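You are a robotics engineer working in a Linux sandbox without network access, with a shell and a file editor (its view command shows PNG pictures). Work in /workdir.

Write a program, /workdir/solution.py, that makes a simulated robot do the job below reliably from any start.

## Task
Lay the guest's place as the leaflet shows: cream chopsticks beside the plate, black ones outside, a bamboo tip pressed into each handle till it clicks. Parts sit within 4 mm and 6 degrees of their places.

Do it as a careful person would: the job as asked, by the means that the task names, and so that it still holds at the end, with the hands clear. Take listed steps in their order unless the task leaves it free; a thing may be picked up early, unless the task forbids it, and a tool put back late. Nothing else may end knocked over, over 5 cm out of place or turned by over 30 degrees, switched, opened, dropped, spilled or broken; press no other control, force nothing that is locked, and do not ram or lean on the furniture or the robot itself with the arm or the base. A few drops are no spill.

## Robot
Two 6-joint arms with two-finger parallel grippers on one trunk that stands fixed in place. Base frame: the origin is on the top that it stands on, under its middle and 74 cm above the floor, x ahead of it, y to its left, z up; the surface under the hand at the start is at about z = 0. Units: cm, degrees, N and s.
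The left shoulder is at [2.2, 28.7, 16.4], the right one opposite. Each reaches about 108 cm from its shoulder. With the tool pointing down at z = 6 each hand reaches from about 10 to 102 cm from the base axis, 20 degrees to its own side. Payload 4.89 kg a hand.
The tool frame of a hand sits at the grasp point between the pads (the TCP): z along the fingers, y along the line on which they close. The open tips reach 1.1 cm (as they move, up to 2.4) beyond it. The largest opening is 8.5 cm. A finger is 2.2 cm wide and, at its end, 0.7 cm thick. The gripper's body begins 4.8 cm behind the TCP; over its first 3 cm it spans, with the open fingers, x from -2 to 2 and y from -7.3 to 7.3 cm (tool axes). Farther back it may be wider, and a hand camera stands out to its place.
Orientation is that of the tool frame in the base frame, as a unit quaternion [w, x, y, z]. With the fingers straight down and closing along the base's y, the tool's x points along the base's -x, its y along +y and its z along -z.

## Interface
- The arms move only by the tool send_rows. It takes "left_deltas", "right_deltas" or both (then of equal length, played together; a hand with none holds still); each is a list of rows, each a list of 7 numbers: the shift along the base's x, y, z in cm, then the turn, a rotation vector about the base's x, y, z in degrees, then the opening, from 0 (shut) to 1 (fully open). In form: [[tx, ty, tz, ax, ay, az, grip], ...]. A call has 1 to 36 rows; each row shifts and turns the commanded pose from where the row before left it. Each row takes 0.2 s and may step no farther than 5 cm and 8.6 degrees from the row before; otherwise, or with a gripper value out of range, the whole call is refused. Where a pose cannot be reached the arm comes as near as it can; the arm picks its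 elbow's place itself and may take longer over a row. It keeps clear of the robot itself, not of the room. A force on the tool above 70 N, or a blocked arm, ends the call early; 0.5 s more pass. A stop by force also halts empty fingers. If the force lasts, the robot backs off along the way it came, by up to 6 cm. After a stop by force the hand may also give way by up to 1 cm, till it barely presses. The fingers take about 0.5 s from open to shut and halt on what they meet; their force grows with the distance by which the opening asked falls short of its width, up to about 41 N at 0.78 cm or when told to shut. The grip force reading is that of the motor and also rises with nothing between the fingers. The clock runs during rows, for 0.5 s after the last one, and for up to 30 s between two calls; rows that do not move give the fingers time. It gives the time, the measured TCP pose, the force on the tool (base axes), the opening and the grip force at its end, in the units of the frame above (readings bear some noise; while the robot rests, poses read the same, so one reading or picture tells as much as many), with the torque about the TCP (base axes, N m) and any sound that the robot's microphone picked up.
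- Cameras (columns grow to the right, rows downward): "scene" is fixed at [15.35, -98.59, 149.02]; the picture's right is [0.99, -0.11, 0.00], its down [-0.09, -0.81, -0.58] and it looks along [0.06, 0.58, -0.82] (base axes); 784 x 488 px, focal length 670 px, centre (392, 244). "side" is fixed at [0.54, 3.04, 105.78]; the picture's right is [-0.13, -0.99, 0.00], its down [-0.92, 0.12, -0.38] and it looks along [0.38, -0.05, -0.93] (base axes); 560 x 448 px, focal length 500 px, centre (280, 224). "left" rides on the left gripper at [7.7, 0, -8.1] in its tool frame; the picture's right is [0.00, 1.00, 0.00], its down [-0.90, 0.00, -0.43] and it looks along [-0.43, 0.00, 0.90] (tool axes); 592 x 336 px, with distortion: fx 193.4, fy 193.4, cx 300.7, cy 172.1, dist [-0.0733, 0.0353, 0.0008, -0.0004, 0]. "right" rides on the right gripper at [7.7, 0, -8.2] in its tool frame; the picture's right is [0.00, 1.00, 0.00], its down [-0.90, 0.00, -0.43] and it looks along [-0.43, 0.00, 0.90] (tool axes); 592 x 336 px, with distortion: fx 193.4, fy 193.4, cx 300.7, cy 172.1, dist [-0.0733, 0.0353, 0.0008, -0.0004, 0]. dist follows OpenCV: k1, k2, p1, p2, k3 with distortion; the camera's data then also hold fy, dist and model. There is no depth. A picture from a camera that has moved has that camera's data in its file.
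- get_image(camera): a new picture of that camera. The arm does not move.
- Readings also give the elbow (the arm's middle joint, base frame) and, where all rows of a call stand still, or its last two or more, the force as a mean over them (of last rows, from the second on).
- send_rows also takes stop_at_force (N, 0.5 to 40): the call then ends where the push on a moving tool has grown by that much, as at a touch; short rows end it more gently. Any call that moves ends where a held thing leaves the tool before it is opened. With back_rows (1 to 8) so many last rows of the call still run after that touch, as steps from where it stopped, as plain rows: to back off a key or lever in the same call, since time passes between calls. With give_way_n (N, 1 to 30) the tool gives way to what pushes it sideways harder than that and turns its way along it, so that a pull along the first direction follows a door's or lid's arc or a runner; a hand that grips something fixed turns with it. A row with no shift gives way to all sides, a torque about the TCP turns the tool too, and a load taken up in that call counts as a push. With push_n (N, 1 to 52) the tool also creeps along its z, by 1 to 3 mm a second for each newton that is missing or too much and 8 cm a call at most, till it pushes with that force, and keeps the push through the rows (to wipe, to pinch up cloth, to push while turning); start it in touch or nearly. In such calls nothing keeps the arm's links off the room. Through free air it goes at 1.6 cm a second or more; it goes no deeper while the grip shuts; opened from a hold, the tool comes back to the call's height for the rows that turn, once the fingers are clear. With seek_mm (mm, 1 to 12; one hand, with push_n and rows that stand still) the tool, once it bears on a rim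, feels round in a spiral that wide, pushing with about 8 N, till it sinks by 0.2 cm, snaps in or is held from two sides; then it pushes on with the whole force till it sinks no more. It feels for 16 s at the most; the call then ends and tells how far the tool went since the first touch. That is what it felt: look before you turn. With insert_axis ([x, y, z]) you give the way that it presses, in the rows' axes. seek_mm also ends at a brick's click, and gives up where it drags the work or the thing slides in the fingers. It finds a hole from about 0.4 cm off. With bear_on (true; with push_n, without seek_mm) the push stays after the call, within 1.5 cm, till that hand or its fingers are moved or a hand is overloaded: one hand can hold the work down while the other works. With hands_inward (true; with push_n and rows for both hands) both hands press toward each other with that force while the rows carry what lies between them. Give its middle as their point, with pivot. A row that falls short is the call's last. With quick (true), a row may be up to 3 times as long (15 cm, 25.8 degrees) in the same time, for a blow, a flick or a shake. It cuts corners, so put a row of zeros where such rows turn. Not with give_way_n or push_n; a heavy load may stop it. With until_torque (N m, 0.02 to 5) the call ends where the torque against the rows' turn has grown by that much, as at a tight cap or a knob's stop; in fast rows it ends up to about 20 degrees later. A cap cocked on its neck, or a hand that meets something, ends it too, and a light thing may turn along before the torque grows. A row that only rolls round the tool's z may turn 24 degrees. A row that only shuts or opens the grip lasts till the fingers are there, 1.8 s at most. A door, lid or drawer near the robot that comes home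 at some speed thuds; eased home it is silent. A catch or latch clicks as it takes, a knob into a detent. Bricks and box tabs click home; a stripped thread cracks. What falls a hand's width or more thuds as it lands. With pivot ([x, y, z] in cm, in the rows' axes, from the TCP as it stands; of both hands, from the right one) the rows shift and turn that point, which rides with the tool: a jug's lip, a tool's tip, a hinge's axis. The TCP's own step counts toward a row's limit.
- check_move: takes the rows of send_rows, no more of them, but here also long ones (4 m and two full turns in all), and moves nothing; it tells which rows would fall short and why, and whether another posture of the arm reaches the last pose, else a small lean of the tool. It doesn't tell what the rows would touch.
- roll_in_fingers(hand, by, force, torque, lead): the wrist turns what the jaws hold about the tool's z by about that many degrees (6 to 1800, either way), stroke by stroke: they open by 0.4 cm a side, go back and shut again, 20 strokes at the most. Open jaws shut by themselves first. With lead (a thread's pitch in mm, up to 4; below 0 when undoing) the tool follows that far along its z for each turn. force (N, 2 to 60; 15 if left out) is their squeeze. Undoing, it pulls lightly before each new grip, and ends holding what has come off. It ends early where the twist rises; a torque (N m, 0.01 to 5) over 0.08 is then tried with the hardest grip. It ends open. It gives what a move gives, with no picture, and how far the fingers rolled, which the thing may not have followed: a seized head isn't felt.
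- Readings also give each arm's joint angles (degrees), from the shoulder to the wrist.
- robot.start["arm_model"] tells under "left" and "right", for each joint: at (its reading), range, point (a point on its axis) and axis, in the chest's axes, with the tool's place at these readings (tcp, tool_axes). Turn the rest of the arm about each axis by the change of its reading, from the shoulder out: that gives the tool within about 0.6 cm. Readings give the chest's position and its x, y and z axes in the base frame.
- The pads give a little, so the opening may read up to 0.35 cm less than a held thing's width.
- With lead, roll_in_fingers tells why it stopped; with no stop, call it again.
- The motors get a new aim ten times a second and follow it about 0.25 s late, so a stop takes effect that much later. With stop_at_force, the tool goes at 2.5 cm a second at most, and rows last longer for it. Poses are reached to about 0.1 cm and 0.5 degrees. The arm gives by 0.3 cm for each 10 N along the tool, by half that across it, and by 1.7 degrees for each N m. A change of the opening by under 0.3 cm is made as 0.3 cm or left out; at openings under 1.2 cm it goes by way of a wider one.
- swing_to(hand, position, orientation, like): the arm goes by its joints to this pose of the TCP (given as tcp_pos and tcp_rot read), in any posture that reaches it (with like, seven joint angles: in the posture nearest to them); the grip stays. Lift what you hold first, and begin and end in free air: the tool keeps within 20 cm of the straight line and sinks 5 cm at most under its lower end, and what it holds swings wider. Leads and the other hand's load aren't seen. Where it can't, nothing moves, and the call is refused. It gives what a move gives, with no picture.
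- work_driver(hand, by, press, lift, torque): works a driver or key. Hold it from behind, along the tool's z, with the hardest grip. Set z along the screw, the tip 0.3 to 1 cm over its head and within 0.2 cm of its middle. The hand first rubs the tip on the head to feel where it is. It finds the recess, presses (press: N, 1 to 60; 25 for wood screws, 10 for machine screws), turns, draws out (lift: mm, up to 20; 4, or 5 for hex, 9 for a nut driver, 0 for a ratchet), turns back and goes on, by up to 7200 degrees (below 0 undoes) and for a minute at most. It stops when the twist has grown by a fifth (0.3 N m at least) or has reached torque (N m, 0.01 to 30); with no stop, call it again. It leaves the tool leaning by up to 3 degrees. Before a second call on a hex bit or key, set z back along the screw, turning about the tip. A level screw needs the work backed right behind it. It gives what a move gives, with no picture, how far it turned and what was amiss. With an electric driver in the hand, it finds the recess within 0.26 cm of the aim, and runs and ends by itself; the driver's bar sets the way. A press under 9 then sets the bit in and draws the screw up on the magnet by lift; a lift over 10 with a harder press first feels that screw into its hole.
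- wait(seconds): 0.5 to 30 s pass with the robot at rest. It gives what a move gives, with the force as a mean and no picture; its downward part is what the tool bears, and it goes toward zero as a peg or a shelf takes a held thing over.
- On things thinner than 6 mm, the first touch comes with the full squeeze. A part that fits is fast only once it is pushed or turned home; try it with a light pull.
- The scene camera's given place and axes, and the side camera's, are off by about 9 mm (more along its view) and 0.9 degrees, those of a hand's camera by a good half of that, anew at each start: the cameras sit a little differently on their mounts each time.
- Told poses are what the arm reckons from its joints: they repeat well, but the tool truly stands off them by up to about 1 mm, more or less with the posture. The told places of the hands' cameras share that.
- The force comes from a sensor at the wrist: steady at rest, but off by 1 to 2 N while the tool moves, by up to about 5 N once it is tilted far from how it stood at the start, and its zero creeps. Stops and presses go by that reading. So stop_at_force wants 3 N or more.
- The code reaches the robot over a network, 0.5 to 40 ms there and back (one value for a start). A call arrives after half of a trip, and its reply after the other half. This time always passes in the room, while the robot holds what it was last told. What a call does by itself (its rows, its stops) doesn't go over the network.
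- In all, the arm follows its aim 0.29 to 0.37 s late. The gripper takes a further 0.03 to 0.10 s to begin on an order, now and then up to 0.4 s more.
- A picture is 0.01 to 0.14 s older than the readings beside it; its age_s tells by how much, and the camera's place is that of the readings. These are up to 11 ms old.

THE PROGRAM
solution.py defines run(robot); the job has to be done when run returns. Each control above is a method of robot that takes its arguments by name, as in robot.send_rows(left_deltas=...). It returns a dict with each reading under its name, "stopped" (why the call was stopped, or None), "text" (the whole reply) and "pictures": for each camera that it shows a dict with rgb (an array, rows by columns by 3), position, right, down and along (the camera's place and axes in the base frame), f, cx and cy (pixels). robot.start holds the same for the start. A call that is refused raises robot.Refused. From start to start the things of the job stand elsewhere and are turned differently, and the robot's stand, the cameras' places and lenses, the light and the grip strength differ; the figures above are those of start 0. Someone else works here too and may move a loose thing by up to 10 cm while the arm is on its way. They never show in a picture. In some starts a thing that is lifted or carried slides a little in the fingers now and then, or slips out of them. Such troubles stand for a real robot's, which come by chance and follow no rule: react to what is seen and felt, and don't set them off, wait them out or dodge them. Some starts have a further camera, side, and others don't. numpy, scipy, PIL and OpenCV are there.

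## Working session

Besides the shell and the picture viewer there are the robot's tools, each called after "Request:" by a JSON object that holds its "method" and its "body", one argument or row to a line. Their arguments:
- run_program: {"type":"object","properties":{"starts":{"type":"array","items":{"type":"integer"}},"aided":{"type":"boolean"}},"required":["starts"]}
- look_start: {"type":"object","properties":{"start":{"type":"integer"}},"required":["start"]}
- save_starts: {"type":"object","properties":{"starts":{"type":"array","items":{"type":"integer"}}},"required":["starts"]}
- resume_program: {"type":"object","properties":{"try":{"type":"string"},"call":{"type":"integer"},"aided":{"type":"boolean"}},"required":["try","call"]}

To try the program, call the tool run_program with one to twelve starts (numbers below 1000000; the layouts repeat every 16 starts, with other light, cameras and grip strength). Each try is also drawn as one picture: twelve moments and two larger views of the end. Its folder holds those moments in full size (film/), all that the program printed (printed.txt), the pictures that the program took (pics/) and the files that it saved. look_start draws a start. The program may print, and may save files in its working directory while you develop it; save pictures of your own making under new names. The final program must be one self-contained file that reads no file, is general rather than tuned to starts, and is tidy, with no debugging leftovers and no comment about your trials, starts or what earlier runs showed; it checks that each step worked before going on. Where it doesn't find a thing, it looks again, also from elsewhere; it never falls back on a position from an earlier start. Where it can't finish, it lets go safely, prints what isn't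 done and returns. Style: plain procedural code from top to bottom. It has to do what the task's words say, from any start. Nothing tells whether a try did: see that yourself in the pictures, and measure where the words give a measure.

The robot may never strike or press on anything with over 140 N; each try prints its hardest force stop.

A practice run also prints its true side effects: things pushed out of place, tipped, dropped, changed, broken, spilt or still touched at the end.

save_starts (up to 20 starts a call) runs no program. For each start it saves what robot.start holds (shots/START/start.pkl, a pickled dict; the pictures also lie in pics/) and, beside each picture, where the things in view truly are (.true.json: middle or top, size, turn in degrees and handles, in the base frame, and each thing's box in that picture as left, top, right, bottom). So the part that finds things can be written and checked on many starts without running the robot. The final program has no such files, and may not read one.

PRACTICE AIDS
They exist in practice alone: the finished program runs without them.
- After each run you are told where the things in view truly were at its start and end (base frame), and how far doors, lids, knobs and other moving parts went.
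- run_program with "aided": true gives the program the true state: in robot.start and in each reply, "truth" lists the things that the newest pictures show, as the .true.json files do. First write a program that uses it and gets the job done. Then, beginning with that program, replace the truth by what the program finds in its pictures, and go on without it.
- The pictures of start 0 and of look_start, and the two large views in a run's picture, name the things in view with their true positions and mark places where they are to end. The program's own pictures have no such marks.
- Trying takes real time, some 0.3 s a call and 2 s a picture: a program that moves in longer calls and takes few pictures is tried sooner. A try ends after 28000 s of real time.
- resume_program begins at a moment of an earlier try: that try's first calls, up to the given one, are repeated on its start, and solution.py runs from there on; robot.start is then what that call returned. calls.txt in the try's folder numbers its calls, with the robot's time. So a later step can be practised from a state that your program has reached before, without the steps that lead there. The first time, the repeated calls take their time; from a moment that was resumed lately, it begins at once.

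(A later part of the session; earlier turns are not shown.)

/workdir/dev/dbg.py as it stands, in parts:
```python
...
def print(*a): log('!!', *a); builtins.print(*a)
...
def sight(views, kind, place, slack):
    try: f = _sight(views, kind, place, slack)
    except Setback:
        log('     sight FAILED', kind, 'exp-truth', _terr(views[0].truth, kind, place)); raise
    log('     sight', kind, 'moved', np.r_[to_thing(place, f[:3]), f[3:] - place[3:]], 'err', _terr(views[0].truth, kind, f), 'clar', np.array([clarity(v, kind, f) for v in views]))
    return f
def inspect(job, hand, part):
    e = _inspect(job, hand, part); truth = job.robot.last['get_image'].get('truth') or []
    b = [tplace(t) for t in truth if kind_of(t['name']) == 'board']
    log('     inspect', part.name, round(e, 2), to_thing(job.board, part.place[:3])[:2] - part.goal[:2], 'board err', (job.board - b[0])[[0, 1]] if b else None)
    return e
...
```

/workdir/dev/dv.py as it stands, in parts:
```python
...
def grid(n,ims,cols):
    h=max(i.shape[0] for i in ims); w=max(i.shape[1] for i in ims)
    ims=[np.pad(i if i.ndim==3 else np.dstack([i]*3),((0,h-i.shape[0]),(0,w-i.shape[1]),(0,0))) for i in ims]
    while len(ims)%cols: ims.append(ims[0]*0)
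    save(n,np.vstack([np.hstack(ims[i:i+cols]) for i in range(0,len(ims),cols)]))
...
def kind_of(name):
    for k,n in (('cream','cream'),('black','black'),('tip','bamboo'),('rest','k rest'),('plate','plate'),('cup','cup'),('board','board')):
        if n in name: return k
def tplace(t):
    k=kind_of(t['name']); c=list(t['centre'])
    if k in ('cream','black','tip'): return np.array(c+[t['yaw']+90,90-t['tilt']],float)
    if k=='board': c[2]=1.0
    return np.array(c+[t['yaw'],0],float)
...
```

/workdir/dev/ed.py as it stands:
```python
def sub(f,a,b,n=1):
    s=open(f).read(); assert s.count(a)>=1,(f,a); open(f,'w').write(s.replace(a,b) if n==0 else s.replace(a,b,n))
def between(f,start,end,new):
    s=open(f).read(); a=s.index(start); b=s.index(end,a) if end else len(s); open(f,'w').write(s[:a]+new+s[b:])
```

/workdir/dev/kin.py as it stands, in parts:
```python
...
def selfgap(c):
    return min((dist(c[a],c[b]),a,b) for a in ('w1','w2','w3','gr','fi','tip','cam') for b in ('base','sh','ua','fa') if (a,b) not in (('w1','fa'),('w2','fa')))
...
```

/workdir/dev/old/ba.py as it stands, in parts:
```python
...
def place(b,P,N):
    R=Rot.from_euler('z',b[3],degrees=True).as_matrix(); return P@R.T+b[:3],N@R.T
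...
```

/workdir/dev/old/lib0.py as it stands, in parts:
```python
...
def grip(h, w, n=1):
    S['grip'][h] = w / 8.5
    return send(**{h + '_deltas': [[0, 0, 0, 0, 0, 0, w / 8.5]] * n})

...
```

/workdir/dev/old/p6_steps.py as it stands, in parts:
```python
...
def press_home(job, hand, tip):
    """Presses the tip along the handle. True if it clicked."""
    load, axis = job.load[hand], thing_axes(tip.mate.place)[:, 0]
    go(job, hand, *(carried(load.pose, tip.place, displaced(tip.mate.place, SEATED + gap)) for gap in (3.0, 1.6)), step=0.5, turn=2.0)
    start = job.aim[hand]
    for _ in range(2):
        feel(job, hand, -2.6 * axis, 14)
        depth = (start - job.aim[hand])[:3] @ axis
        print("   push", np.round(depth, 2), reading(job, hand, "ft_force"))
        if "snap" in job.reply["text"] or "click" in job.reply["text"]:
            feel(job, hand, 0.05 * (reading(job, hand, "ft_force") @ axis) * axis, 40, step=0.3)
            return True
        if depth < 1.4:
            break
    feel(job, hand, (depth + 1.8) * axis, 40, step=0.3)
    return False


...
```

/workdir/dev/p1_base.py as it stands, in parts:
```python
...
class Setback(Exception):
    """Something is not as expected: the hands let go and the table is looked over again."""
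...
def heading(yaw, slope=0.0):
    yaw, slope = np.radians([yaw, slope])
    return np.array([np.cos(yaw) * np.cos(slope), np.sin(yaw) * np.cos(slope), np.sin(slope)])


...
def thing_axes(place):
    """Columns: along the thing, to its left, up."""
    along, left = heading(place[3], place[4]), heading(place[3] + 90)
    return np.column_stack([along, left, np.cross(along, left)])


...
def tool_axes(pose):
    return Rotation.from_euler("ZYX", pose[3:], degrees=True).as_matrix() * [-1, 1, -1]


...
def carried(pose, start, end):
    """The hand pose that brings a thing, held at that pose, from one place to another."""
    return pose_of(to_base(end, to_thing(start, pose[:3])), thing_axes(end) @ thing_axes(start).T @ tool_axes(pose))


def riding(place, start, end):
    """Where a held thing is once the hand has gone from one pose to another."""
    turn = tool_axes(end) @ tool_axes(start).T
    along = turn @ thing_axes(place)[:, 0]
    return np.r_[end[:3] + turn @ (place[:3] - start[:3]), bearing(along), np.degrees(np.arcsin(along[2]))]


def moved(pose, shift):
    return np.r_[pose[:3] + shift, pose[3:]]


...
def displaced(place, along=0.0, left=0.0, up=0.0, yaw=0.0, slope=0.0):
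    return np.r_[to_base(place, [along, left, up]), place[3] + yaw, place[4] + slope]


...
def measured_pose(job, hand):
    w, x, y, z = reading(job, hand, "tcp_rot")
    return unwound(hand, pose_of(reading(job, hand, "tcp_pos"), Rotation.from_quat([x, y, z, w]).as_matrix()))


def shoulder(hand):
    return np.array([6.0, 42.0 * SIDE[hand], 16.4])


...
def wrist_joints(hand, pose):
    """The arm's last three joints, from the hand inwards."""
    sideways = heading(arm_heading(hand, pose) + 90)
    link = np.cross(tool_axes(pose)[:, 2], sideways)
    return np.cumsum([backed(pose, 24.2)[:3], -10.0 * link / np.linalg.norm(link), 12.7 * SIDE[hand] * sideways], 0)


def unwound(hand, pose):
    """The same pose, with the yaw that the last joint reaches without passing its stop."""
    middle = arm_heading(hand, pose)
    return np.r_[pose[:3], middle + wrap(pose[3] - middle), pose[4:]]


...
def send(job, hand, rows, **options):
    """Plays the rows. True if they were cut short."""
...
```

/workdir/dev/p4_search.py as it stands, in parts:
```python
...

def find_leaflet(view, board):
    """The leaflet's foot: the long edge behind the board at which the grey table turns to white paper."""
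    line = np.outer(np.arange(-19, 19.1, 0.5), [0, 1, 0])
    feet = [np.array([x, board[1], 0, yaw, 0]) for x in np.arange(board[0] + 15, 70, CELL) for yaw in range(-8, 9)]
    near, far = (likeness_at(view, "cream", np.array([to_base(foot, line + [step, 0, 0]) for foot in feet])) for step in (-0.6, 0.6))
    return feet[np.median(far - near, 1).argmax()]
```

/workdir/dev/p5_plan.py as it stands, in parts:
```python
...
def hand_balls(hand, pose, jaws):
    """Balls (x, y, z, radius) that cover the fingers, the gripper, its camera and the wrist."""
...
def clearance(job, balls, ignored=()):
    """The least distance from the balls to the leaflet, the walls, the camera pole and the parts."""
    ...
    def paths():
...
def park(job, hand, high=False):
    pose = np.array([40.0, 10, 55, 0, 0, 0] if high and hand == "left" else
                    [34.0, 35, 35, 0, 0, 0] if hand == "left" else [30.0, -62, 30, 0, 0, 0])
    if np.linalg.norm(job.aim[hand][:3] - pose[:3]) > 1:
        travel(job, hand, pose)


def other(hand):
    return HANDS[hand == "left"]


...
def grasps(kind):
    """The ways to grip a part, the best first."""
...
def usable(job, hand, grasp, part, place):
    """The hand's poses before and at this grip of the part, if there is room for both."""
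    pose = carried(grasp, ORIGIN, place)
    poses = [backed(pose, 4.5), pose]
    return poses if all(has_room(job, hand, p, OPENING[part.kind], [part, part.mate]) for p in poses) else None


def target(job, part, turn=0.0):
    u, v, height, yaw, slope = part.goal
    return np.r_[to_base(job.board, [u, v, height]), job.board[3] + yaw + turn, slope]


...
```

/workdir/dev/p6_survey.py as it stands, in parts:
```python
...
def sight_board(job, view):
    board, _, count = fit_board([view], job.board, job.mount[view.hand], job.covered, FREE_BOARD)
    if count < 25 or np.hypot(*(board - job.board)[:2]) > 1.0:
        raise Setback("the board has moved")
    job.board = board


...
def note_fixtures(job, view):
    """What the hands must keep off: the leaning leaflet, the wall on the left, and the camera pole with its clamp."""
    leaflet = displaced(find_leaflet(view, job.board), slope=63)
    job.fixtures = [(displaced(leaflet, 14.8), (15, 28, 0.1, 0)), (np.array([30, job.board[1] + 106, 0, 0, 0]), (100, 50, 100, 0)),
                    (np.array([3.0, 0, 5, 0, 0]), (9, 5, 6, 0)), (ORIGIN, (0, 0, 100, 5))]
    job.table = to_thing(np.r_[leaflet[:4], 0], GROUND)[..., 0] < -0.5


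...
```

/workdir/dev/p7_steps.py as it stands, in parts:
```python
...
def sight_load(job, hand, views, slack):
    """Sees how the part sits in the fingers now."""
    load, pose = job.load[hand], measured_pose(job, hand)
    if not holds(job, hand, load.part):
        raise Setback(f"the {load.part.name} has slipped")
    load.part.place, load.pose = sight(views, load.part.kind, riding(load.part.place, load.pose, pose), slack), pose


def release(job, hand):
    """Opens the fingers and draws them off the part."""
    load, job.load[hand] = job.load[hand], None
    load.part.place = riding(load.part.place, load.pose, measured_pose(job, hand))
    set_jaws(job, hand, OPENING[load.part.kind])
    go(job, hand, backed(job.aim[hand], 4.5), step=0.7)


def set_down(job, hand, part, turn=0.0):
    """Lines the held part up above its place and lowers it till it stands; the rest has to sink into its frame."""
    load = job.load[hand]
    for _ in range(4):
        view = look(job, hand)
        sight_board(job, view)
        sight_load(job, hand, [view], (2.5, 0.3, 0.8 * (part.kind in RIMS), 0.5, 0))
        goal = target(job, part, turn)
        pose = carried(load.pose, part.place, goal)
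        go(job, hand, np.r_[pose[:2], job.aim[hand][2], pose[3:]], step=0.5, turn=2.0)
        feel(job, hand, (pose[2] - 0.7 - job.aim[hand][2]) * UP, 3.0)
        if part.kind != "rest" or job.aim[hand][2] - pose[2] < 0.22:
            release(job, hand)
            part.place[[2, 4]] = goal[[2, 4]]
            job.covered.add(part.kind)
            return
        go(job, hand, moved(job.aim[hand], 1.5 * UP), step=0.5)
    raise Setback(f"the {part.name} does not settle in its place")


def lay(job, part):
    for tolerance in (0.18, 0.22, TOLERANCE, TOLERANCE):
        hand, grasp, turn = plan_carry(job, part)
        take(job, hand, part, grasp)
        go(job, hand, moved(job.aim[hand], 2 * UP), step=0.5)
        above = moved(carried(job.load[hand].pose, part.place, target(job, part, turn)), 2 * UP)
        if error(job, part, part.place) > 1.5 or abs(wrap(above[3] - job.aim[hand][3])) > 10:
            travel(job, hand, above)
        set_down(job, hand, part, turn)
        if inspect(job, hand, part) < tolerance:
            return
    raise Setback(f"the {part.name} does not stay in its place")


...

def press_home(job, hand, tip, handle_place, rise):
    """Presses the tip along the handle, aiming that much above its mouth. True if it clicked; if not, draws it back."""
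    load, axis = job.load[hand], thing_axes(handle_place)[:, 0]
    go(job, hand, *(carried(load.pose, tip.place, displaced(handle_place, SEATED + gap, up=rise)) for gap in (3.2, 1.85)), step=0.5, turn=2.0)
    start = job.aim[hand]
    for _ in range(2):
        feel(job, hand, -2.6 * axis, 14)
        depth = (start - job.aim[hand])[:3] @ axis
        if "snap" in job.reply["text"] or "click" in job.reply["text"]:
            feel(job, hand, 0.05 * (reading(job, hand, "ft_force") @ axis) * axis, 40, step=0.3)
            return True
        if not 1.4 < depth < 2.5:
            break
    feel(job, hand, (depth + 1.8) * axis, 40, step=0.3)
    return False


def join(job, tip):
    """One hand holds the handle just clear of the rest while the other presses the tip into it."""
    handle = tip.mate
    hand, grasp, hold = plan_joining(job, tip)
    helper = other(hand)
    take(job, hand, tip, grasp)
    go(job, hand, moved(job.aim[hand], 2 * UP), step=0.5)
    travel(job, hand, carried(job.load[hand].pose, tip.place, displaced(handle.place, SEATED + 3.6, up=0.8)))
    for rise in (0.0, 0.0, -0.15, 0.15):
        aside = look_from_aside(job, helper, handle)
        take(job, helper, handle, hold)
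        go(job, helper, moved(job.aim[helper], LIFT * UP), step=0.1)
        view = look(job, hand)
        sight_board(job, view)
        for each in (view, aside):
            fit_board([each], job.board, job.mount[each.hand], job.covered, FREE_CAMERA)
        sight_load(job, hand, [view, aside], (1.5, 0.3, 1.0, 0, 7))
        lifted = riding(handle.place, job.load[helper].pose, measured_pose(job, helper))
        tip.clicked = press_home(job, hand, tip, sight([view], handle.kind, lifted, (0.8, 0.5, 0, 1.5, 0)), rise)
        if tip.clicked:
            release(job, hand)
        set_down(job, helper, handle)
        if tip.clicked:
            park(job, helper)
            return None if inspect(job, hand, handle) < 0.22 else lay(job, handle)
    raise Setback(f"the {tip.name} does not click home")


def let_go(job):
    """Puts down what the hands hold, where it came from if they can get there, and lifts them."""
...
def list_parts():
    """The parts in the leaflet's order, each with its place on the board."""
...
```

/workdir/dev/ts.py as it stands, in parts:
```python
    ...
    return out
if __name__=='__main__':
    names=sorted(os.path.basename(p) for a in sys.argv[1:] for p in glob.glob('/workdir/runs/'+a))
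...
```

View /workdir/view/a.png

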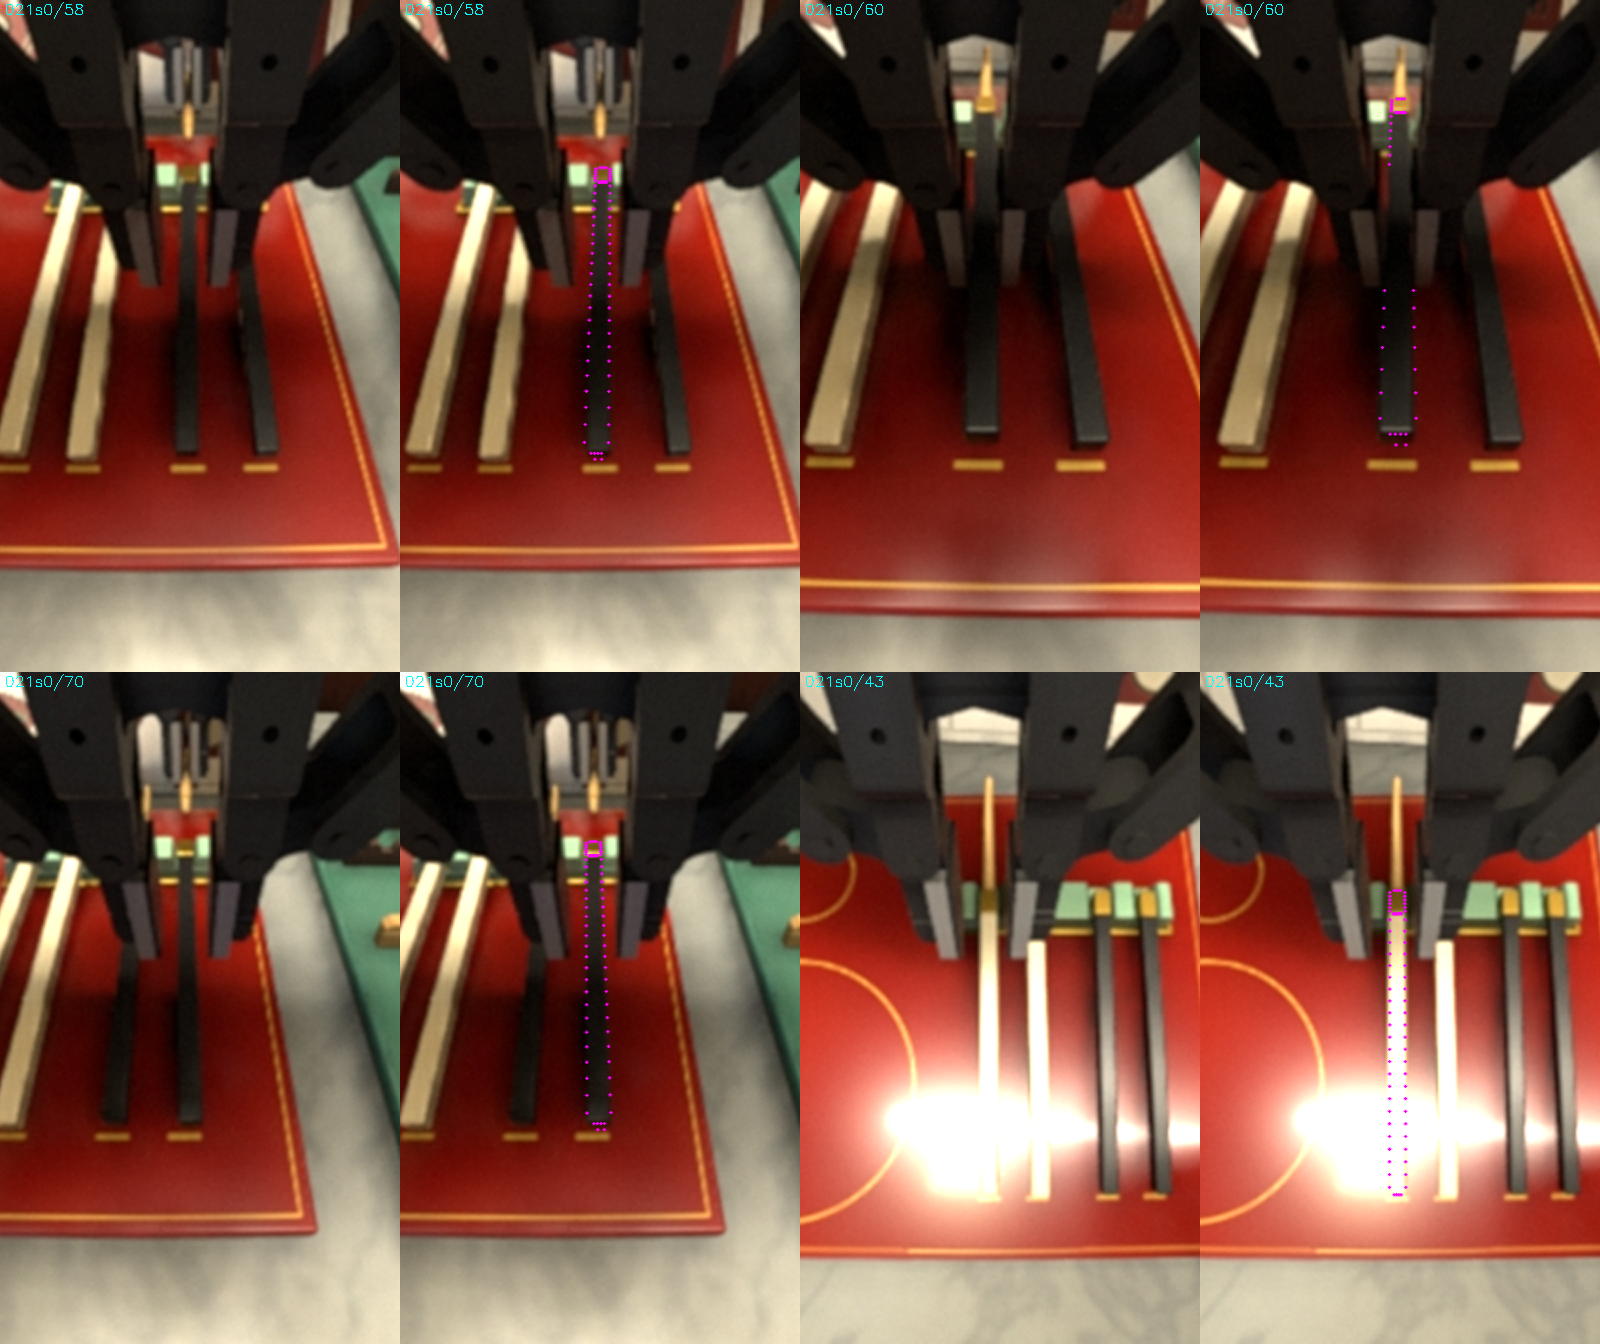

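```bash
cd /workdir/dev; cat > e1.py <<'E'
from ed import *
between('p7_steps.py','def set_down(','def lay(','''def set_down(job, hand, part, turn=0.0, slide=2.5):
    """Lines the held part up above its place and lowers it till it stands; the rest has to sink into its frame."""
    load = job.load[hand]
    for _ in range(4):
        view = look(job, hand)
        sight_board(job, view)
        sight_load(job, hand, [view], (slide, 0.3, 0.8 * (part.kind == "plate"), 0.5, 0))
        goal = target(job, part, turn)
        pose = carried(load.pose, part.place, goal)
        go(job, hand, np.r_[pose[:2], job.aim[hand][2], pose[3:]], step=0.5, turn=2.0)
        feel(job, hand, (pose[2] - 0.7 - job.aim[hand][2]) * UP, 3.0)
        if part.kind == "rest" and 0.22 < job.aim[hand][2] - pose[2] < 0.8:
            send(job, hand, [[0.0] * 6 + [job.grip[hand]]] * 2, push_n=8, seek_mm=3, insert_axis=[0, 0, -1])
            job.aim[hand] = measured_pose(job, hand)
        if part.kind != "rest" or job.aim[hand][2] - pose[2] < 0.22:
            release(job, hand)
            part.place[[2, 4]] = goal[[2, 4]]
            job.covered.add(part.kind)
            return
        go(job, hand, moved(job.aim[hand], 1.5 * UP), step=0.5)
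    raise Setback(f"the {part.name} does not settle in its place")


''')
sub('p7_steps.py','''    """Sees how the part sits in the fingers now."""''','''    """Sees how the part sits in the fingers now. The cup's rim is hidden there, so it is only felt."""''')
sub('p7_steps.py','''    load.part.place, load.pose = sight(views, load.part.kind, riding(load.part.place, load.pose, pose), slack), pose
''','''    load.part.place, load.pose = riding(load.part.place, load.pose, pose), pose
    if load.part.kind != "cup":
        load.part.place = sight(views, load.part.kind, load.part.place, slack)
''')
sub('p7_steps.py','''        lifted = riding(handle.place, job.load[helper].pose, measured_pose(job, helper))
        tip.clicked = press_home(job, hand, tip, sight([view], handle.kind, lifted, (0.8, 0.5, 0, 1.5, 0)), rise)
''','''        sight_load(job, helper, [view], (0.8, 0.5, 0, 1.5, 0))
        tip.clicked = press_home(job, hand, tip, rise)
''')
sub('p7_steps.py','set_down(job, helper, handle)','set_down(job, helper, handle, slide=0.0)')
sub('p7_steps.py','def press_home(job, hand, tip, handle_place, rise):','def press_home(job, hand, tip, rise):')
sub('p7_steps.py','thing_axes(handle_place)','thing_axes(tip.mate.place)')
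sub('p7_steps.py','displaced(handle_place, SEATED + gap','displaced(tip.mate.place, SEATED + gap')
E
python3 e1.py
cat > sim.py <<'E'
"""planner-only dry run over the layouts"""
from dv import *
import dv, kin, traceback, multiprocessing as mp
G=vars(dv); L=pickle.load(open('layouts.pkl','rb'))
def arm(h,p): return kin.ik(h,p[:3],tool_axes(p))
def ok(job,h,p,others):
    r=arm(h,p)
    if r is None or kin.selfgap(r[1])[0]<0.3: return False
    return others is None or kin.gap(r[1],others[1])[0]>0.5
def reachable(job,**paths):
    at=dict(job.aim)
    for h,path in paths.items():
        o=arm(other(h),at[other(h)])
        for p in path:
            p=unwound(h,p)
            for k in (0.25,0.5,0.75,1):
                if not ok(job,h,at[h]+(p-at[h])*k,o): return False
            at[h]=p
    return True
def go(job,h,*poses,**o):
    if not reachable(job,**{h:poses}): job.notes.append(f'go? {h} {sys._getframe(1).f_code.co_name} {poses[-1].round()}')
    job.aim[h]=unwound(h,poses[-1]); job.moves+=1
def feel(job,h,shift,force,step=0.1):
    if sys._getframe(1).f_code.co_name=='set_down': shift=shift+0.7*UP
    job.aim[h]=moved(job.aim[h],shift); job.reply['text']='snap'; return False
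def set_jaws(job,h,w): job.grip[h]=w/JAWS
def reading(job,h,n):
    if n=='width': return GRIPPED[job.load[h].part.kind] if job.load[h] else job.grip[h]*JAWS
    return np.zeros(3)
G.update(reachable=reachable,go=go,feel=feel,set_jaws=set_jaws,reading=reading,measured_pose=lambda job,h:job.aim[h].copy(),
  look=lambda job,h:SimpleNamespace(hand=h),sight=lambda v,k,p,s:p.copy(),sight_board=lambda *a:None,fit_board=lambda *a:None,clarity=lambda *a:1)
def new_job(n,rng=None):
    T=L[n]; job=SimpleNamespace(reply={'text':''},parts=list_parts(),covered=set(),aim={'left':np.array([38.,14,35,0,0,0]),'right':np.array([38.,-30,35,0,0,0])},grip=dict.fromkeys(HANDS,1.0),load=dict.fromkeys(HANDS),mount=dict.fromkeys(HANDS),notes=[],moves=0,cleared=set())
    job.board=[tplace(t) for t in T if kind_of(t['name'])=='board'][0]
    lf=[t for t in T if 'leaflet' in t['name']][0]; yaw=lf['yaw']+90
    foot=np.r_[(np.array(lf['centre'])-FOOT*heading(yaw))[:2],0,yaw,0]; foot[:3]+=heading(yaw+90)*(job.board[1]-foot[1])
    G['find_leaflet']=lambda v,b:foot; note_fixtures(job,None)
    for k in SHAPES:
        ps=sorted((tplace(t) for t in T if kind_of(t['name'])==k),key=lambda p:np.hypot(*(p-job.board)[:2]))
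        for part,p in zip([q for q in job.parts if q.kind==k],ps): part.place=np.r_[p[:4],0]
    return job
FOOT=6.7
def one(n):
    job=new_job(n); out=[]
    for name in ('plan_carry','plan_joining'):
        f=PL[name]
        def w(job,part,f=f):
            r=f(job,part); out.append(f'{part.kind[0]}{r[0][0].upper()}{[np.allclose(g,r[1]) for g in grasps(part.kind)].index(True)}'+(f'/{r[2][4]:.0f}' if np.ndim(r[2]) else '')); return r
        G[name]=w
    try:
        for part in job.parts:
            (G['join'] if part.kind=='tip' else G['lay'])(job,part); part.done=True
        let_go(job); park(job,'right'); set_jaws(job,'left',JAWS)
        for part in job.parts:
            if part.kind!='tip': inspect(job,'left',part)
        for h in HANDS: park(job,h)
    except Setback as e: out.append(f'FAIL {part.name}: {e} '+' '.join(f.name for f in traceback.extract_tb(e.__traceback__)))
    return f'{n}: '+' '.join(out)+' '+str(job.notes[:3])
PL={k:G[k] for k in ('plan_carry','plan_joining')}
if __name__=='__main__':
    with mp.Pool(2) as p:
        for r in p.imap(one,[int(a) for a in sys.argv[1:]] or range(16)): print(r)
E
grep -h "leaf" ../runs/021_start*/log.txt | sed 's/.*leaf/leaf/' | uniq; python3 -c "
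import pickle
L=pickle.load(open('layouts.pkl','rb'))
for n in (0,1,14,7): print([t for t in L[n] if 'leaflet' in t['name']])"; time python3 sim.py
```

```text
leaf [55.93  3.36 13.19  0.   63.  ]
leaf [61.06 -0.52 13.19  0.   63.  ]
leaf [63.33 -1.31 13.19  0.   63.  ]
leaf [62.72  8.62 13.19 -4.   63.  ]
[{'name': 'place setting leaflet', 'centre': [58.6, 3.5, 13.3], 'size': [42.0, 19.3, 26.5], 'yaw': -90.0, 'tilt': 0, 'foot_top_z': [0.0, 26.5], 'box': [359, -97, 1248, 237]}]
[{'name': 'place setting leaflet', 'centre': [64.0, -3.4, 13.3], 'size': [42.0, 19.3, 26.5], 'yaw': -89.0, 'tilt': 0, 'foot_top_z': [0.0, 26.5], 'box': [364, 2, 1211, 369]}]
[{'name': 'place setting leaflet', 'centre': [66.0, -0.9, 13.3], 'size': [42.0, 19.3, 26.5], 'yaw': -90.0, 'tilt': 0, 'foot_top_z': [0.0, 26.5], 'box': [384, 90, 1340, 591]}]
[{'name': 'place setting leaflet', 'centre': [65.6, 11.0, 13.3], 'size': [42.0, 19.3, 26.5], 'yaw': -94.0, 'tilt': 0, 'foot_top_z': [0.0, 26.5], 'box': [342, 71, 1291, 515]}]
0: rR0 cR0 cR0 bR0 bR0 tL0/22 tL0/22 tR0/-8 tR0/-8 cL0 pL16 []
1: rR0 cR0 cR0 bR0 bR0 tL0/-8 tL0/-8 tL2/-8 FAIL tip 4: the hands cannot bring the tip 4 to its handle one join w plan_joining []
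2: rR0 cR0 cR0 bR0 bR0 tR0/-8 tR0/-8 tR0/-8 tR0/-8 cL0 pL18 []
3: rR0 cR0 cR0 bR0 bR0 tR0/-8 tR0/-8 tR0/-8 tR0/-8 cL0 pL16 []
4: rR0 cR0 cR0 bR0 bR0 tR0/-8 tR0/-8 tL0/22 tR0/-8 cL0 pL18 []
5: rR0 cR0 cR0 bR0 bR0 tR0/-8 tR0/-8 tR0/-8 tR0/-8 cL0 pL18 []
6: rR0 cR0 cR0 bR0 bR0 tR0/-8 tR0/-8 tR0/-8 tR0/-8 cL0 pL18 []
7: rR0 cR0 cR0 bR0 bR0 tR0/-8 tR0/-8 tR2/-8 FAIL tip 4: the hands cannot bring the tip 4 to its handle one join w plan_joining []
8: rR0 cR0 cR0 bR0 bR0 tR0/-8 tR0/-8 tR0/-8 tR0/-8 cL0 pL18 []
9: rR0 cR0 cR0 bR0 bR0 tR0/-8 tR0/-8 tR0/-8 tR0/-8 cL10 pL18 []
10: rR0 cR0 cR0 bR0 bR0 tR0/-8 tR0/-8 tR0/-8 tR0/-8 cL0 pL18 []
11: rR0 cR0 cR0 bR0 bR0 tR0/-8 tR0/-8 tR0/-8 tR0/-8 cL0 pL16 []
12: rR0 cR0 cR0 bR0 bR0 tR0/-8 tR0/-8 tR0/-8 tR0/-8 cL8 pL18 []
13: rR0 cR0 cR0 bR0 bR0 tR0/-8 tR0/-8 tR0/-8 tR0/-8 cL0 pL18 []
14: rR0 cR0 cR0 bR0 bR0 tR2/-8 FAIL tip 1: the right hand has no clear way one join travel []
15: rR0 cR0 cR0 bR0 bR0 tR0/-8 tR0/-8 tR0/-8 tR0/-8 cL0 pL18 []
real	0m54.691s
user	1m44.096s
sys	0m0.099s
```

```bash
cd /workdir/dev; sed -i 's/^FOOT=6.7/FOOT=9.4/' sim.py; time python3 sim.py
```

```text
0: rR0 cR0 cR0 bR0 bR0 tL0/22 tL0/22 tR0/-8 tR0/-8 cL0 pL16 []
1: rR0 cR0 cR0 bR0 bR0 tL0/-8 tL0/-8 tL2/-8 FAIL tip 4: the hands cannot bring the tip 4 to its handle one join w plan_joining []
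2: rR0 cR0 cR0 bR0 bR0 tR0/-8 tR0/-8 tR0/-8 tR0/-8 cL0 pL18 []
3: rR0 cR0 cR0 bR0 bR0 tR0/-8 tR0/-8 tR0/-8 tR0/-8 cL0 pL16 []
4: rR0 cR0 cR0 bR0 bR0 tR0/-8 tR0/-8 tL0/22 tR0/-8 cL0 pL18 []
5: rR0 cR0 cR0 bR0 bR0 tR0/-8 tR0/-8 tR0/-8 tR0/-8 cL0 pL18 []
6: rR0 cR0 cR0 bR0 bR0 tR0/-8 tR0/-8 tR0/-8 tR0/-8 cL0 pL18 []
7: rR0 cR0 cR0 bR0 bR0 tR0/-8 tR0/-8 tR2/-8 FAIL tip 4: the hands cannot bring the tip 4 to its handle one join w plan_joining []
8: rR0 cR0 cR0 bR0 bR0 tR0/-8 tR0/-8 tR0/-8 tR0/-8 cL0 pL16 []
9: rR0 cR0 cR0 bR0 bR0 tR0/-8 tR0/-8 tR0/-8 tR0/-8 cL10 pL19 []
10: rR0 cR0 cR0 bR0 bR0 tR0/-8 tR0/-8 tR0/-8 tR0/-8 cL0 pL18 []
11: rR0 cR0 cR0 bR0 bR0 tR0/-8 tR0/-8 tR0/-8 tR0/-8 cL0 pL16 []
12: rR0 cR0 cR0 bR0 bR0 tR0/-8 tR0/-8 tR0/-8 tR0/-8 cL8 pL18 []
13: rR0 cR0 cR0 bR0 bR0 tR0/-8 tR0/-8 tR0/-8 tR0/-8 cL0 pL19 []
14: rR0 cR0 cR0 bR0 bR0 tR2/-8 FAIL tip 1: the right hand has no clear way one join travel []
15: rR0 cR0 cR0 bR0 bR0 tR0/-8 tR0/-8 tR0/-8 tR0/-8 cL0 pL18 []
real	0m55.382s
user	1m45.011s
sys	0m0.109s
```

```bash
cd /workdir/dev; cat > t13.py <<'E'
from sim import *
for n,k in ((1,3),(1,2),(7,3),(7,2),(14,0),(14,3)):
    job=new_job(n)
    for p in job.parts[:5+k]: p.place=target(job,p)
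    tip=job.parts[5+k]; h=tip.mate; print(n,k,'tip',tip.place,'handle',h.place)
    for hand in HANDS:
        job.aim={'left':np.array([34.,35,35,0,0,0]),'right':np.array([30.,-62,30,0,0,0])}
        s=''
        for g in grasps('tip'):
            r=[]
            for place in (tip.place,displaced(h.place,SEATED)):
                pose=carried(g,ORIGIN,place); b=hand_balls(hand,pose,1.35); 
                r.append('%s%s %.1f/%.1f sp%.0f'%('Y' if usable(job,hand,g,tip,place) else 'n','Y' if reachable(job,**{hand:[moved(pose,8*UP),pose]}) else 'n',clearance(job,b[b[:,3]<1],[tip,h]),clearance(job,b[b[:,3]>1],[tip,h]),np.linalg.norm(wrist_joints(hand,pose)[2]-shoulder(hand))))
            print('  ',hand,g[3:].round(),r)
E
python3 t13.py
```

```text
1 3 tip [ 45.5 -39.4   2.    2.    0. ] handle [42.18 -5.5   2.04 77.    4.1 ]
   left [ 0. 20.  0.] ['nn 12.3/4.3 sp85', 'YY 0.3/1.5 sp40']
   left [ 6. 19. 19.] ['nn 12.5/4.2 sp92', 'YY 0.7/2.3 sp47']
   left [ -6.  19. -19.] ['YY 11.9/3.7 sp78', 'nY 0.1/0.8 sp32']
   left [ 0. 10.  0.] ['nn 12.4/7.7 sp82', 'YY 0.3/1.5 sp42']
   left [ 3. 10. 18.] ['nn 12.6/7.8 sp90', 'YY 0.6/2.3 sp50']
   left [ -3.  10. -18.] ['YY 12.1/6.9 sp75', 'nY 0.1/0.8 sp34']
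   right [ 0. 20.  0.] ['YY 12.3/10.0 sp40', 'YY 0.3/1.5 sp58']
   right [ 6. 19. 19.] ['YY 12.5/11.9 sp40', 'YY 0.7/2.3 sp62']
   right [ -6.  19. -19.] ['YY 11.9/6.8 sp40', 'nY 0.1/0.8 sp55']
   right [ 0. 10.  0.] ['YY 12.4/11.2 sp35', 'YY 0.3/1.5 sp54']
   right [ 3. 10. 18.] ['YY 12.6/13.0 sp36', 'YY 0.6/2.3 sp58']
   right [ -3.  10. -18.] ['YY 12.1/9.6 sp35', 'nY 0.1/0.8 sp51']
1 2 tip [ 45.4 -34.3   2.    1.    0. ] handle [39.65 -4.92  2.04 77.    4.1 ]
   left [ 0. 20.  0.] ['nn 2.8/2.8 sp81', 'YY 1.5/2.0 sp37']
   left [ 6. 19. 19.] ['nn 2.4/1.7 sp88', 'YY 1.5/2.9 sp45']
   left [ -6.  19. -19.] ['YY 3.0/3.9 sp74', 'YY 1.2/1.0 sp30']
   left [ 0. 10.  0.] ['YY 2.8/2.8 sp78', 'YY 1.5/2.0 sp40']
   left [ 3. 10. 18.] ['nn 2.4/1.7 sp86', 'YY 1.5/2.7 sp47']
   left [ -3.  10. -18.] ['YY 3.0/3.9 sp71', 'YY 1.2/0.9 sp32']
   right [ 0. 20.  0.] ['YY 2.8/2.8 sp40', 'YY 1.5/2.0 sp57']
   right [ 6. 19. 19.] ['YY 2.4/1.7 sp40', 'YY 1.5/2.9 sp61']
   right [ -6.  19. -19.] ['YY 3.0/3.9 sp42', 'YY 1.2/1.0 sp55']
   right [ 0. 10.  0.] ['YY 2.8/2.8 sp35', 'YY 1.5/2.0 sp53']
   right [ 3. 10. 18.] ['YY 2.4/1.7 sp35', 'YY 1.5/2.7 sp57']
   right [ -3.  10. -18.] ['YY 3.0/3.9 sp37', 'YY 1.2/0.9 sp50']
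7 3 tip [ 46.  -30.4   2.    3.    0. ] handle [ 18.95  13.78   2.04 259.     4.1 ]
   left [ 0. 20.  0.] ['YY 12.0/4.4 sp77', 'nY 0.3/-1.9 sp38']
   left [ 6. 19. 19.] ['nn 12.3/3.4 sp85', 'nY 0.7/-2.7 sp35']
   left [ -6.  19. -19.] ['YY 11.6/4.8 sp70', 'nY 0.1/0.7 sp42']
   left [ 0. 10.  0.] ['YY 12.1/7.8 sp75', 'nY 0.3/-1.8 sp34']
   left [ 3. 10. 18.] ['nn 12.4/7.0 sp83', 'nY 0.6/-1.9 sp30']
   left [ -3.  10. -18.] ['YY 11.8/7.9 sp68', 'nY 0.1/0.8 sp38']
   right [ 0. 20.  0.] ['YY 12.0/9.3 sp42', 'nY 0.3/-1.9 sp28']
   right [ 6. 19. 19.] ['YY 12.3/11.2 sp41', 'nY 0.7/-1.9 sp28']
   right [ -6.  19. -19.] ['YY 11.6/5.6 sp43', 'nY 0.1/0.7 sp29']
   right [ 0. 10.  0.] ['YY 12.1/10.4 sp37', 'nY 0.3/-1.8 sp33']
   right [ 3. 10. 18.] ['YY 12.4/12.3 sp36', 'nY 0.6/-1.9 sp33']
   right [ -3.  10. -18.] ['YY 11.8/8.7 sp39', 'nY 0.1/0.8 sp34']
7 2 tip [ 45.7 -25.3   2.    3.    0. ] handle [ 21.51  13.29   2.04 259.     4.1 ]
   left [ 0. 20.  0.] ['YY 2.8/2.8 sp73', 'nY 1.5/0.4 sp39']
   left [ 6. 19. 19.] ['nn 2.4/1.7 sp80', 'nY 1.5/-1.8 sp36']
   left [ -6.  19. -19.] ['YY 3.1/3.9 sp66', 'YY 1.2/1.0 sp44']
   left [ 0. 10.  0.] ['YY 2.8/2.8 sp70', 'nY 1.5/0.7 sp35']
   left [ 3. 10. 18.] ['nY 2.4/1.7 sp78', 'nY 1.5/-1.5 sp31']
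   left [ -3.  10. -18.] ['YY 3.0/3.9 sp63', 'YY 1.2/0.9 sp40']
   right [ 0. 20.  0.] ['YY 2.8/2.8 sp43', 'nY 1.5/0.4 sp28']
   right [ 6. 19. 19.] ['YY 2.4/1.7 sp41', 'nY 1.5/-1.7 sp28']
   right [ -6.  19. -19.] ['YY 3.1/3.9 sp45', 'YY 1.2/1.0 sp30']
   right [ 0. 10.  0.] ['YY 2.8/2.8 sp38', 'nY 1.5/0.7 sp33']
   right [ 3. 10. 18.] ['YY 2.4/1.7 sp36', 'nY 1.5/-1.5 sp32']
   right [ -3.  10. -18.] ['YY 3.0/3.9 sp41', 'YY 1.2/0.9 sp35']
14 0 tip [ 47.3 -26.    2.    0.    0. ] handle [ 32.95   2.34   2.04 176.     4.1 ]
   left [ 0. 20.  0.] ['YY 2.7/2.8 sp75', 'YY 1.5/3.6 sp29']
   left [ 6. 19. 19.] ['nn 2.3/1.7 sp82', 'YY 1.5/3.2 sp21']
   left [ -6.  19. -19.] ['YY 3.0/3.8 sp68', 'nY 1.5/0.2 sp36']
   left [ 0. 10.  0.] ['YY 2.7/2.7 sp72', 'YY 1.6/3.1 sp31']
   left [ 3. 10. 18.] ['nY 2.3/1.7 sp79', 'YY 1.5/2.7 sp23']
   left [ -3.  10. -18.] ['YY 2.9/3.8 sp65', 'YY 1.5/2.8 sp39']
   right [ 0. 20.  0.] ['YY 2.7/2.8 sp44', 'nY 1.5/0.7 sp36']
   right [ 6. 19. 19.] ['YY 2.3/1.7 sp42', 'nY 1.5/0.6 sp44']
   right [ -6.  19. -19.] ['YY 3.0/3.8 sp47', 'YY 1.5/3.0 sp28']
   right [ 0. 10.  0.] ['YY 2.7/2.7 sp39', 'YY 1.6/3.1 sp37']
   right [ 3. 10. 18.] ['YY 2.3/1.7 sp37', 'YY 1.5/2.7 sp45']
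   right [ -3.  10. -18.] ['YY 2.9/3.8 sp42', 'YY 1.5/2.8 sp29']
14 3 tip [ 47.3 -41.    2.    0.    0. ] handle [ 33.58  11.32   2.04 176.     4.1 ]
   left [ 0. 20.  0.] ['nn 12.8/4.2 sp87', 'YY 0.3/1.5 sp20']
   left [ 6. 19. 19.] ['nn 13.1/4.7 sp95', 'nY 0.7/2.3 sp12']
   left [ -6.  19. -19.] ['nY 12.4/3.6 sp80', 'nY 0.1/0.8 sp28']
   left [ 0. 10.  0.] ['nn 12.9/7.6 sp85', 'YY 0.3/1.5 sp23']
   left [ 3. 10. 18.] ['nn 13.1/8.1 sp93', 'YY 0.6/2.3 sp15']
   left [ -3.  10. -18.] ['YY 12.6/6.8 sp78', 'nY 0.1/0.8 sp30']
   right [ 0. 20.  0.] ['YY 12.8/10.2 sp41', 'nY 0.3/1.1 sp45']
   right [ 6. 19. 19.] ['YY 13.1/12.3 sp42', 'YY 0.7/2.3 sp53']
   right [ -6.  19. -19.] ['YY 12.4/6.7 sp42', 'nY 0.1/0.3 sp37']
   right [ 0. 10.  0.] ['YY 12.9/11.4 sp37', 'YY 0.3/1.5 sp46']
   right [ 3. 10. 18.] ['YY 13.1/13.4 sp37', 'YY 0.6/2.3 sp54']
   right [ -3.  10. -18.] ['YY 12.6/9.5 sp37', 'nY 0.1/0.8 sp38']
```

```bash
cd /workdir/dev; ls ../runs/021_start7 | grep -v pkl; ls ../runs/021_start7/film | head -20; ls ../shots/7 ../shots/7/pics
```

```text
calls.txt
film
film.png
log.txt
pics
printed.txt
solution.py
00_0s.png
01_22s.png
02_43s.png
03_65s.png
04_114s.png
05_140s.png
06_161s.png
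07_191s.png
08_231s.png
09_276s.png
10_328s.png
11_348s.png
../shots/7:
pics
start.pkl

../shots/7/pics:
000_left.json
000_left.png
000_left.true.json
000_right.json
000_right.png
000_right.true.json
000_scene.json
000_scene.png
000_scene.true.json
000_side.json
000_side.png
000_side.true.json
```

```bash
cd /workdir/dev; cat > t14.py <<'E'
from dv import *
import json
ims=[]
for n in (7,14,1,9):
  for cam in ('scene','side'):
    d=pickle.load(open(f'../shots/{n}/start.pkl','rb'))['pictures'].get(cam)
    if d is None: ims.append(np.zeros((10,10,3),np.uint8)); continue
    R=np.array([d['right'],d['down'],d['along']]); 
    def pr(P):
        l=(np.array(P,float)-d['position'])@R.T; return l[...,:2]/l[...,2:]*d['f']+[d['cx'],d['cy']]
    im=cv2.resize(np.clip(d['rgb']*1.6,0,255).astype(np.uint8),None,fx=3,fy=3,interpolation=cv2.INTER_CUBIC)
    for z,c in ((0,(0,255,255)),(11,(255,0,255))):
        cv2.polylines(im,[(pr([(-6,-5,z),(12,-5,z),(12,5,z),(-6,5,z)])*3+1).astype(np.int32)],True,c,1)
    c=(pr([5,0,8])*3).astype(int); c[1]=min(c[1],im.shape[0]-180)
    ims.append(im[c[1]-180:c[1]+180,c[0]-200:c[0]+200])
grid('a',ims,4)
E
python3 t14.py
```

```text
(no output)
```

View /workdir/view/a.png

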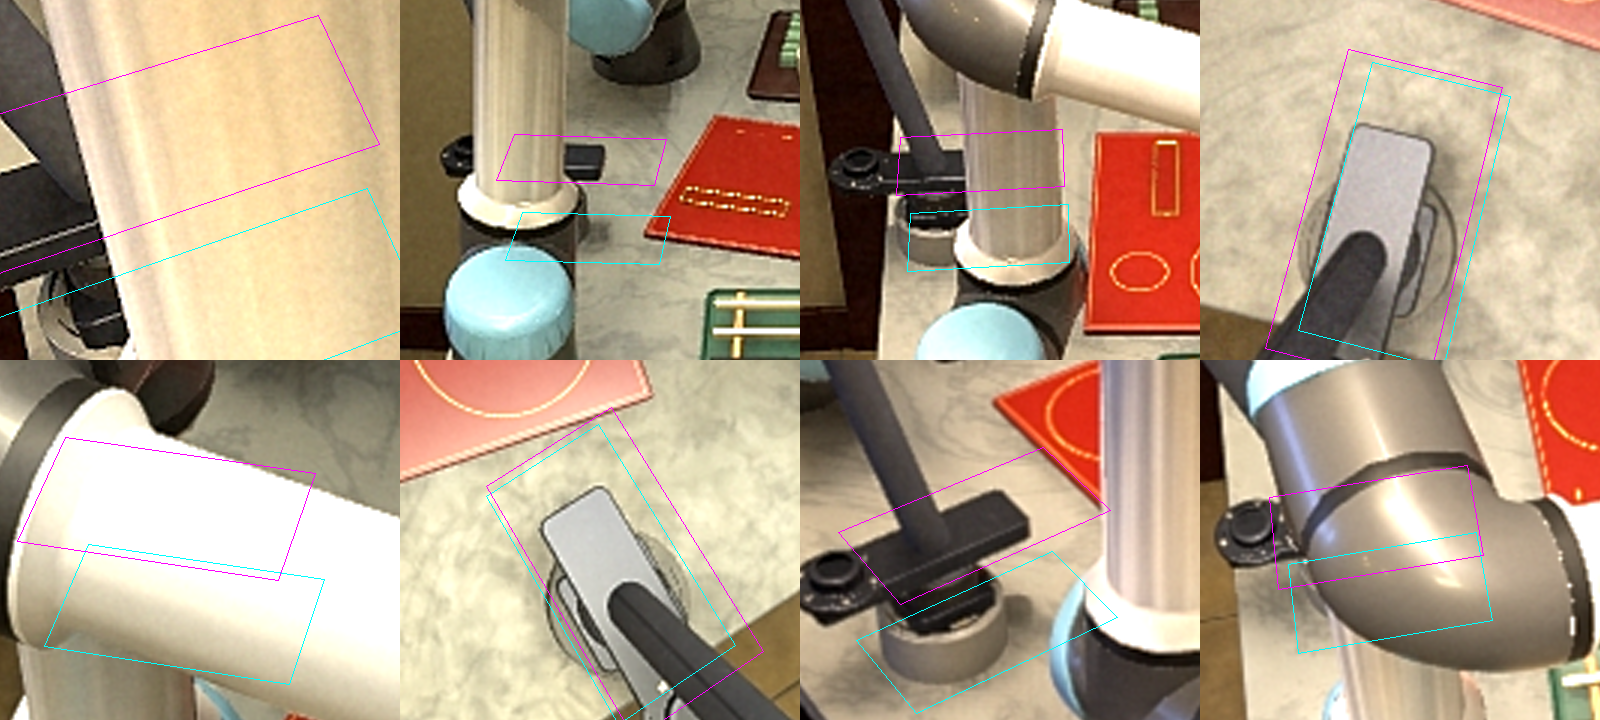

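```bash
cd /workdir/dev; python3 - <<'E'
from ed import *
sub('p6_survey.py','(np.array([3.0, 0, 5, 0, 0]), (9, 5, 6, 0))','(ORIGIN, (8.5, 5.5, 12.5, 0))')
import pickle, numpy as np
L=pickle.load(open('layouts.pkl','rb'))
for n in sorted(L):
    g=lambda s:[t for t in L[n] if s in t['name']]
    b=g('board')[0]; lf=g('leaflet')[0]; tips=sorted(g('bamboo'),key=lambda t:t['centre'][1])
    a=np.radians(b['yaw']); hx=17*abs(np.cos(a))+14*abs(np.sin(a)); hy=17*abs(np.sin(a))+14*abs(np.cos(a))
    print(n,b['centre'][:2],b['yaw'],'ext %.1f %.1f'%(hx,hy),'xmin %.1f'%(b['centre'][0]-hx),'gap to leaflet %.1f'%(lf['centre'][0]-9.4-b['centre'][0]-hx),'tip4 rel',(np.array(tips[0]['centre'])-b['centre'])[:2].round(1),'rest rel',(np.array(g('k rest')[0]['centre'])-b['centre'])[:2].round(1))
E
```

```text
0 [30.2, 3.4] -86.0 ext 15.2 17.9 xmin 15.0 gap to leaflet 3.8 tip4 rel [ 11.6 -39.9] rest rel [-4.  39.8]
1 [30.3, -0.5] -13.0 ext 19.7 17.5 xmin 10.6 gap to leaflet 4.6 tip4 rel [ 15.2 -38.9] rest rel [-1.8 39.8]
2 [37.6, 9.5] -90.0 ext 14.0 17.0 xmin 23.6 gap to leaflet 4.3 tip4 rel [  8.  -39.8] rest rel [-12.2  35.3]
3 [32.2, 3.7] -91.0 ext 14.3 17.2 xmin 17.9 gap to leaflet 4.9 tip4 rel [  7.8 -40.3] rest rel [-8.2 36.8]
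4 [31.0, 4.3] -92.0 ext 14.6 17.5 xmin 16.4 gap to leaflet 6.1 tip4 rel [  9.9 -40.1] rest rel [-7.4 38.2]
5 [33.0, 2.5] -91.0 ext 14.3 17.2 xmin 18.7 gap to leaflet 4.3 tip4 rel [  9.3 -38.5] rest rel [-12.5  34.7]
6 [37.2, 3.3] -94.0 ext 15.2 17.9 xmin 22.0 gap to leaflet 1.8 tip4 rel [ 10.  -40.1] rest rel [-11.5  38.2]
7 [31.0, 9.2] 169.0 ext 19.4 17.0 xmin 11.6 gap to leaflet 5.8 tip4 rel [ 15.  -39.6] rest rel [-4.8 37.1]
8 [32.6, 3.8] -88.0 ext 14.6 17.5 xmin 18.0 gap to leaflet 3.1 tip4 rel [  8.7 -41.1] rest rel [-8.8 39.2]
9 [32.6, 8.5] -90.0 ext 14.0 17.0 xmin 18.6 gap to leaflet 3.2 tip4 rel [  6.8 -40.7] rest rel [-9. 40.]
10 [35.1, -1.6] -95.0 ext 15.4 18.2 xmin 19.7 gap to leaflet 6.5 tip4 rel [ 12.2 -39.4] rest rel [-10.5  36.8]
11 [32.3, 3.3] -89.0 ext 14.3 17.2 xmin 18.0 gap to leaflet 5.3 tip4 rel [ 10.  -39.3] rest rel [-8.6 37.9]
12 [32.2, 3.3] -90.0 ext 14.0 17.0 xmin 18.2 gap to leaflet 3.4 tip4 rel [  7.9 -39.9] rest rel [-12.4  40.4]
13 [32.6, 3.5] -90.0 ext 14.0 17.0 xmin 18.6 gap to leaflet 3.5 tip4 rel [  9.7 -39.5] rest rel [-13.1  35.4]
14 [30.5, -1.2] 86.0 ext 15.2 17.9 xmin 15.3 gap to leaflet 10.9 tip4 rel [ 16.8 -39.8] rest rel [-5.  37.6]
15 [32.9, 4.4] -88.0 ext 14.6 17.5 xmin 18.3 gap to leaflet 3.8 tip4 rel [  7.6 -40.7] rest rel [-9.7 38.8]
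```

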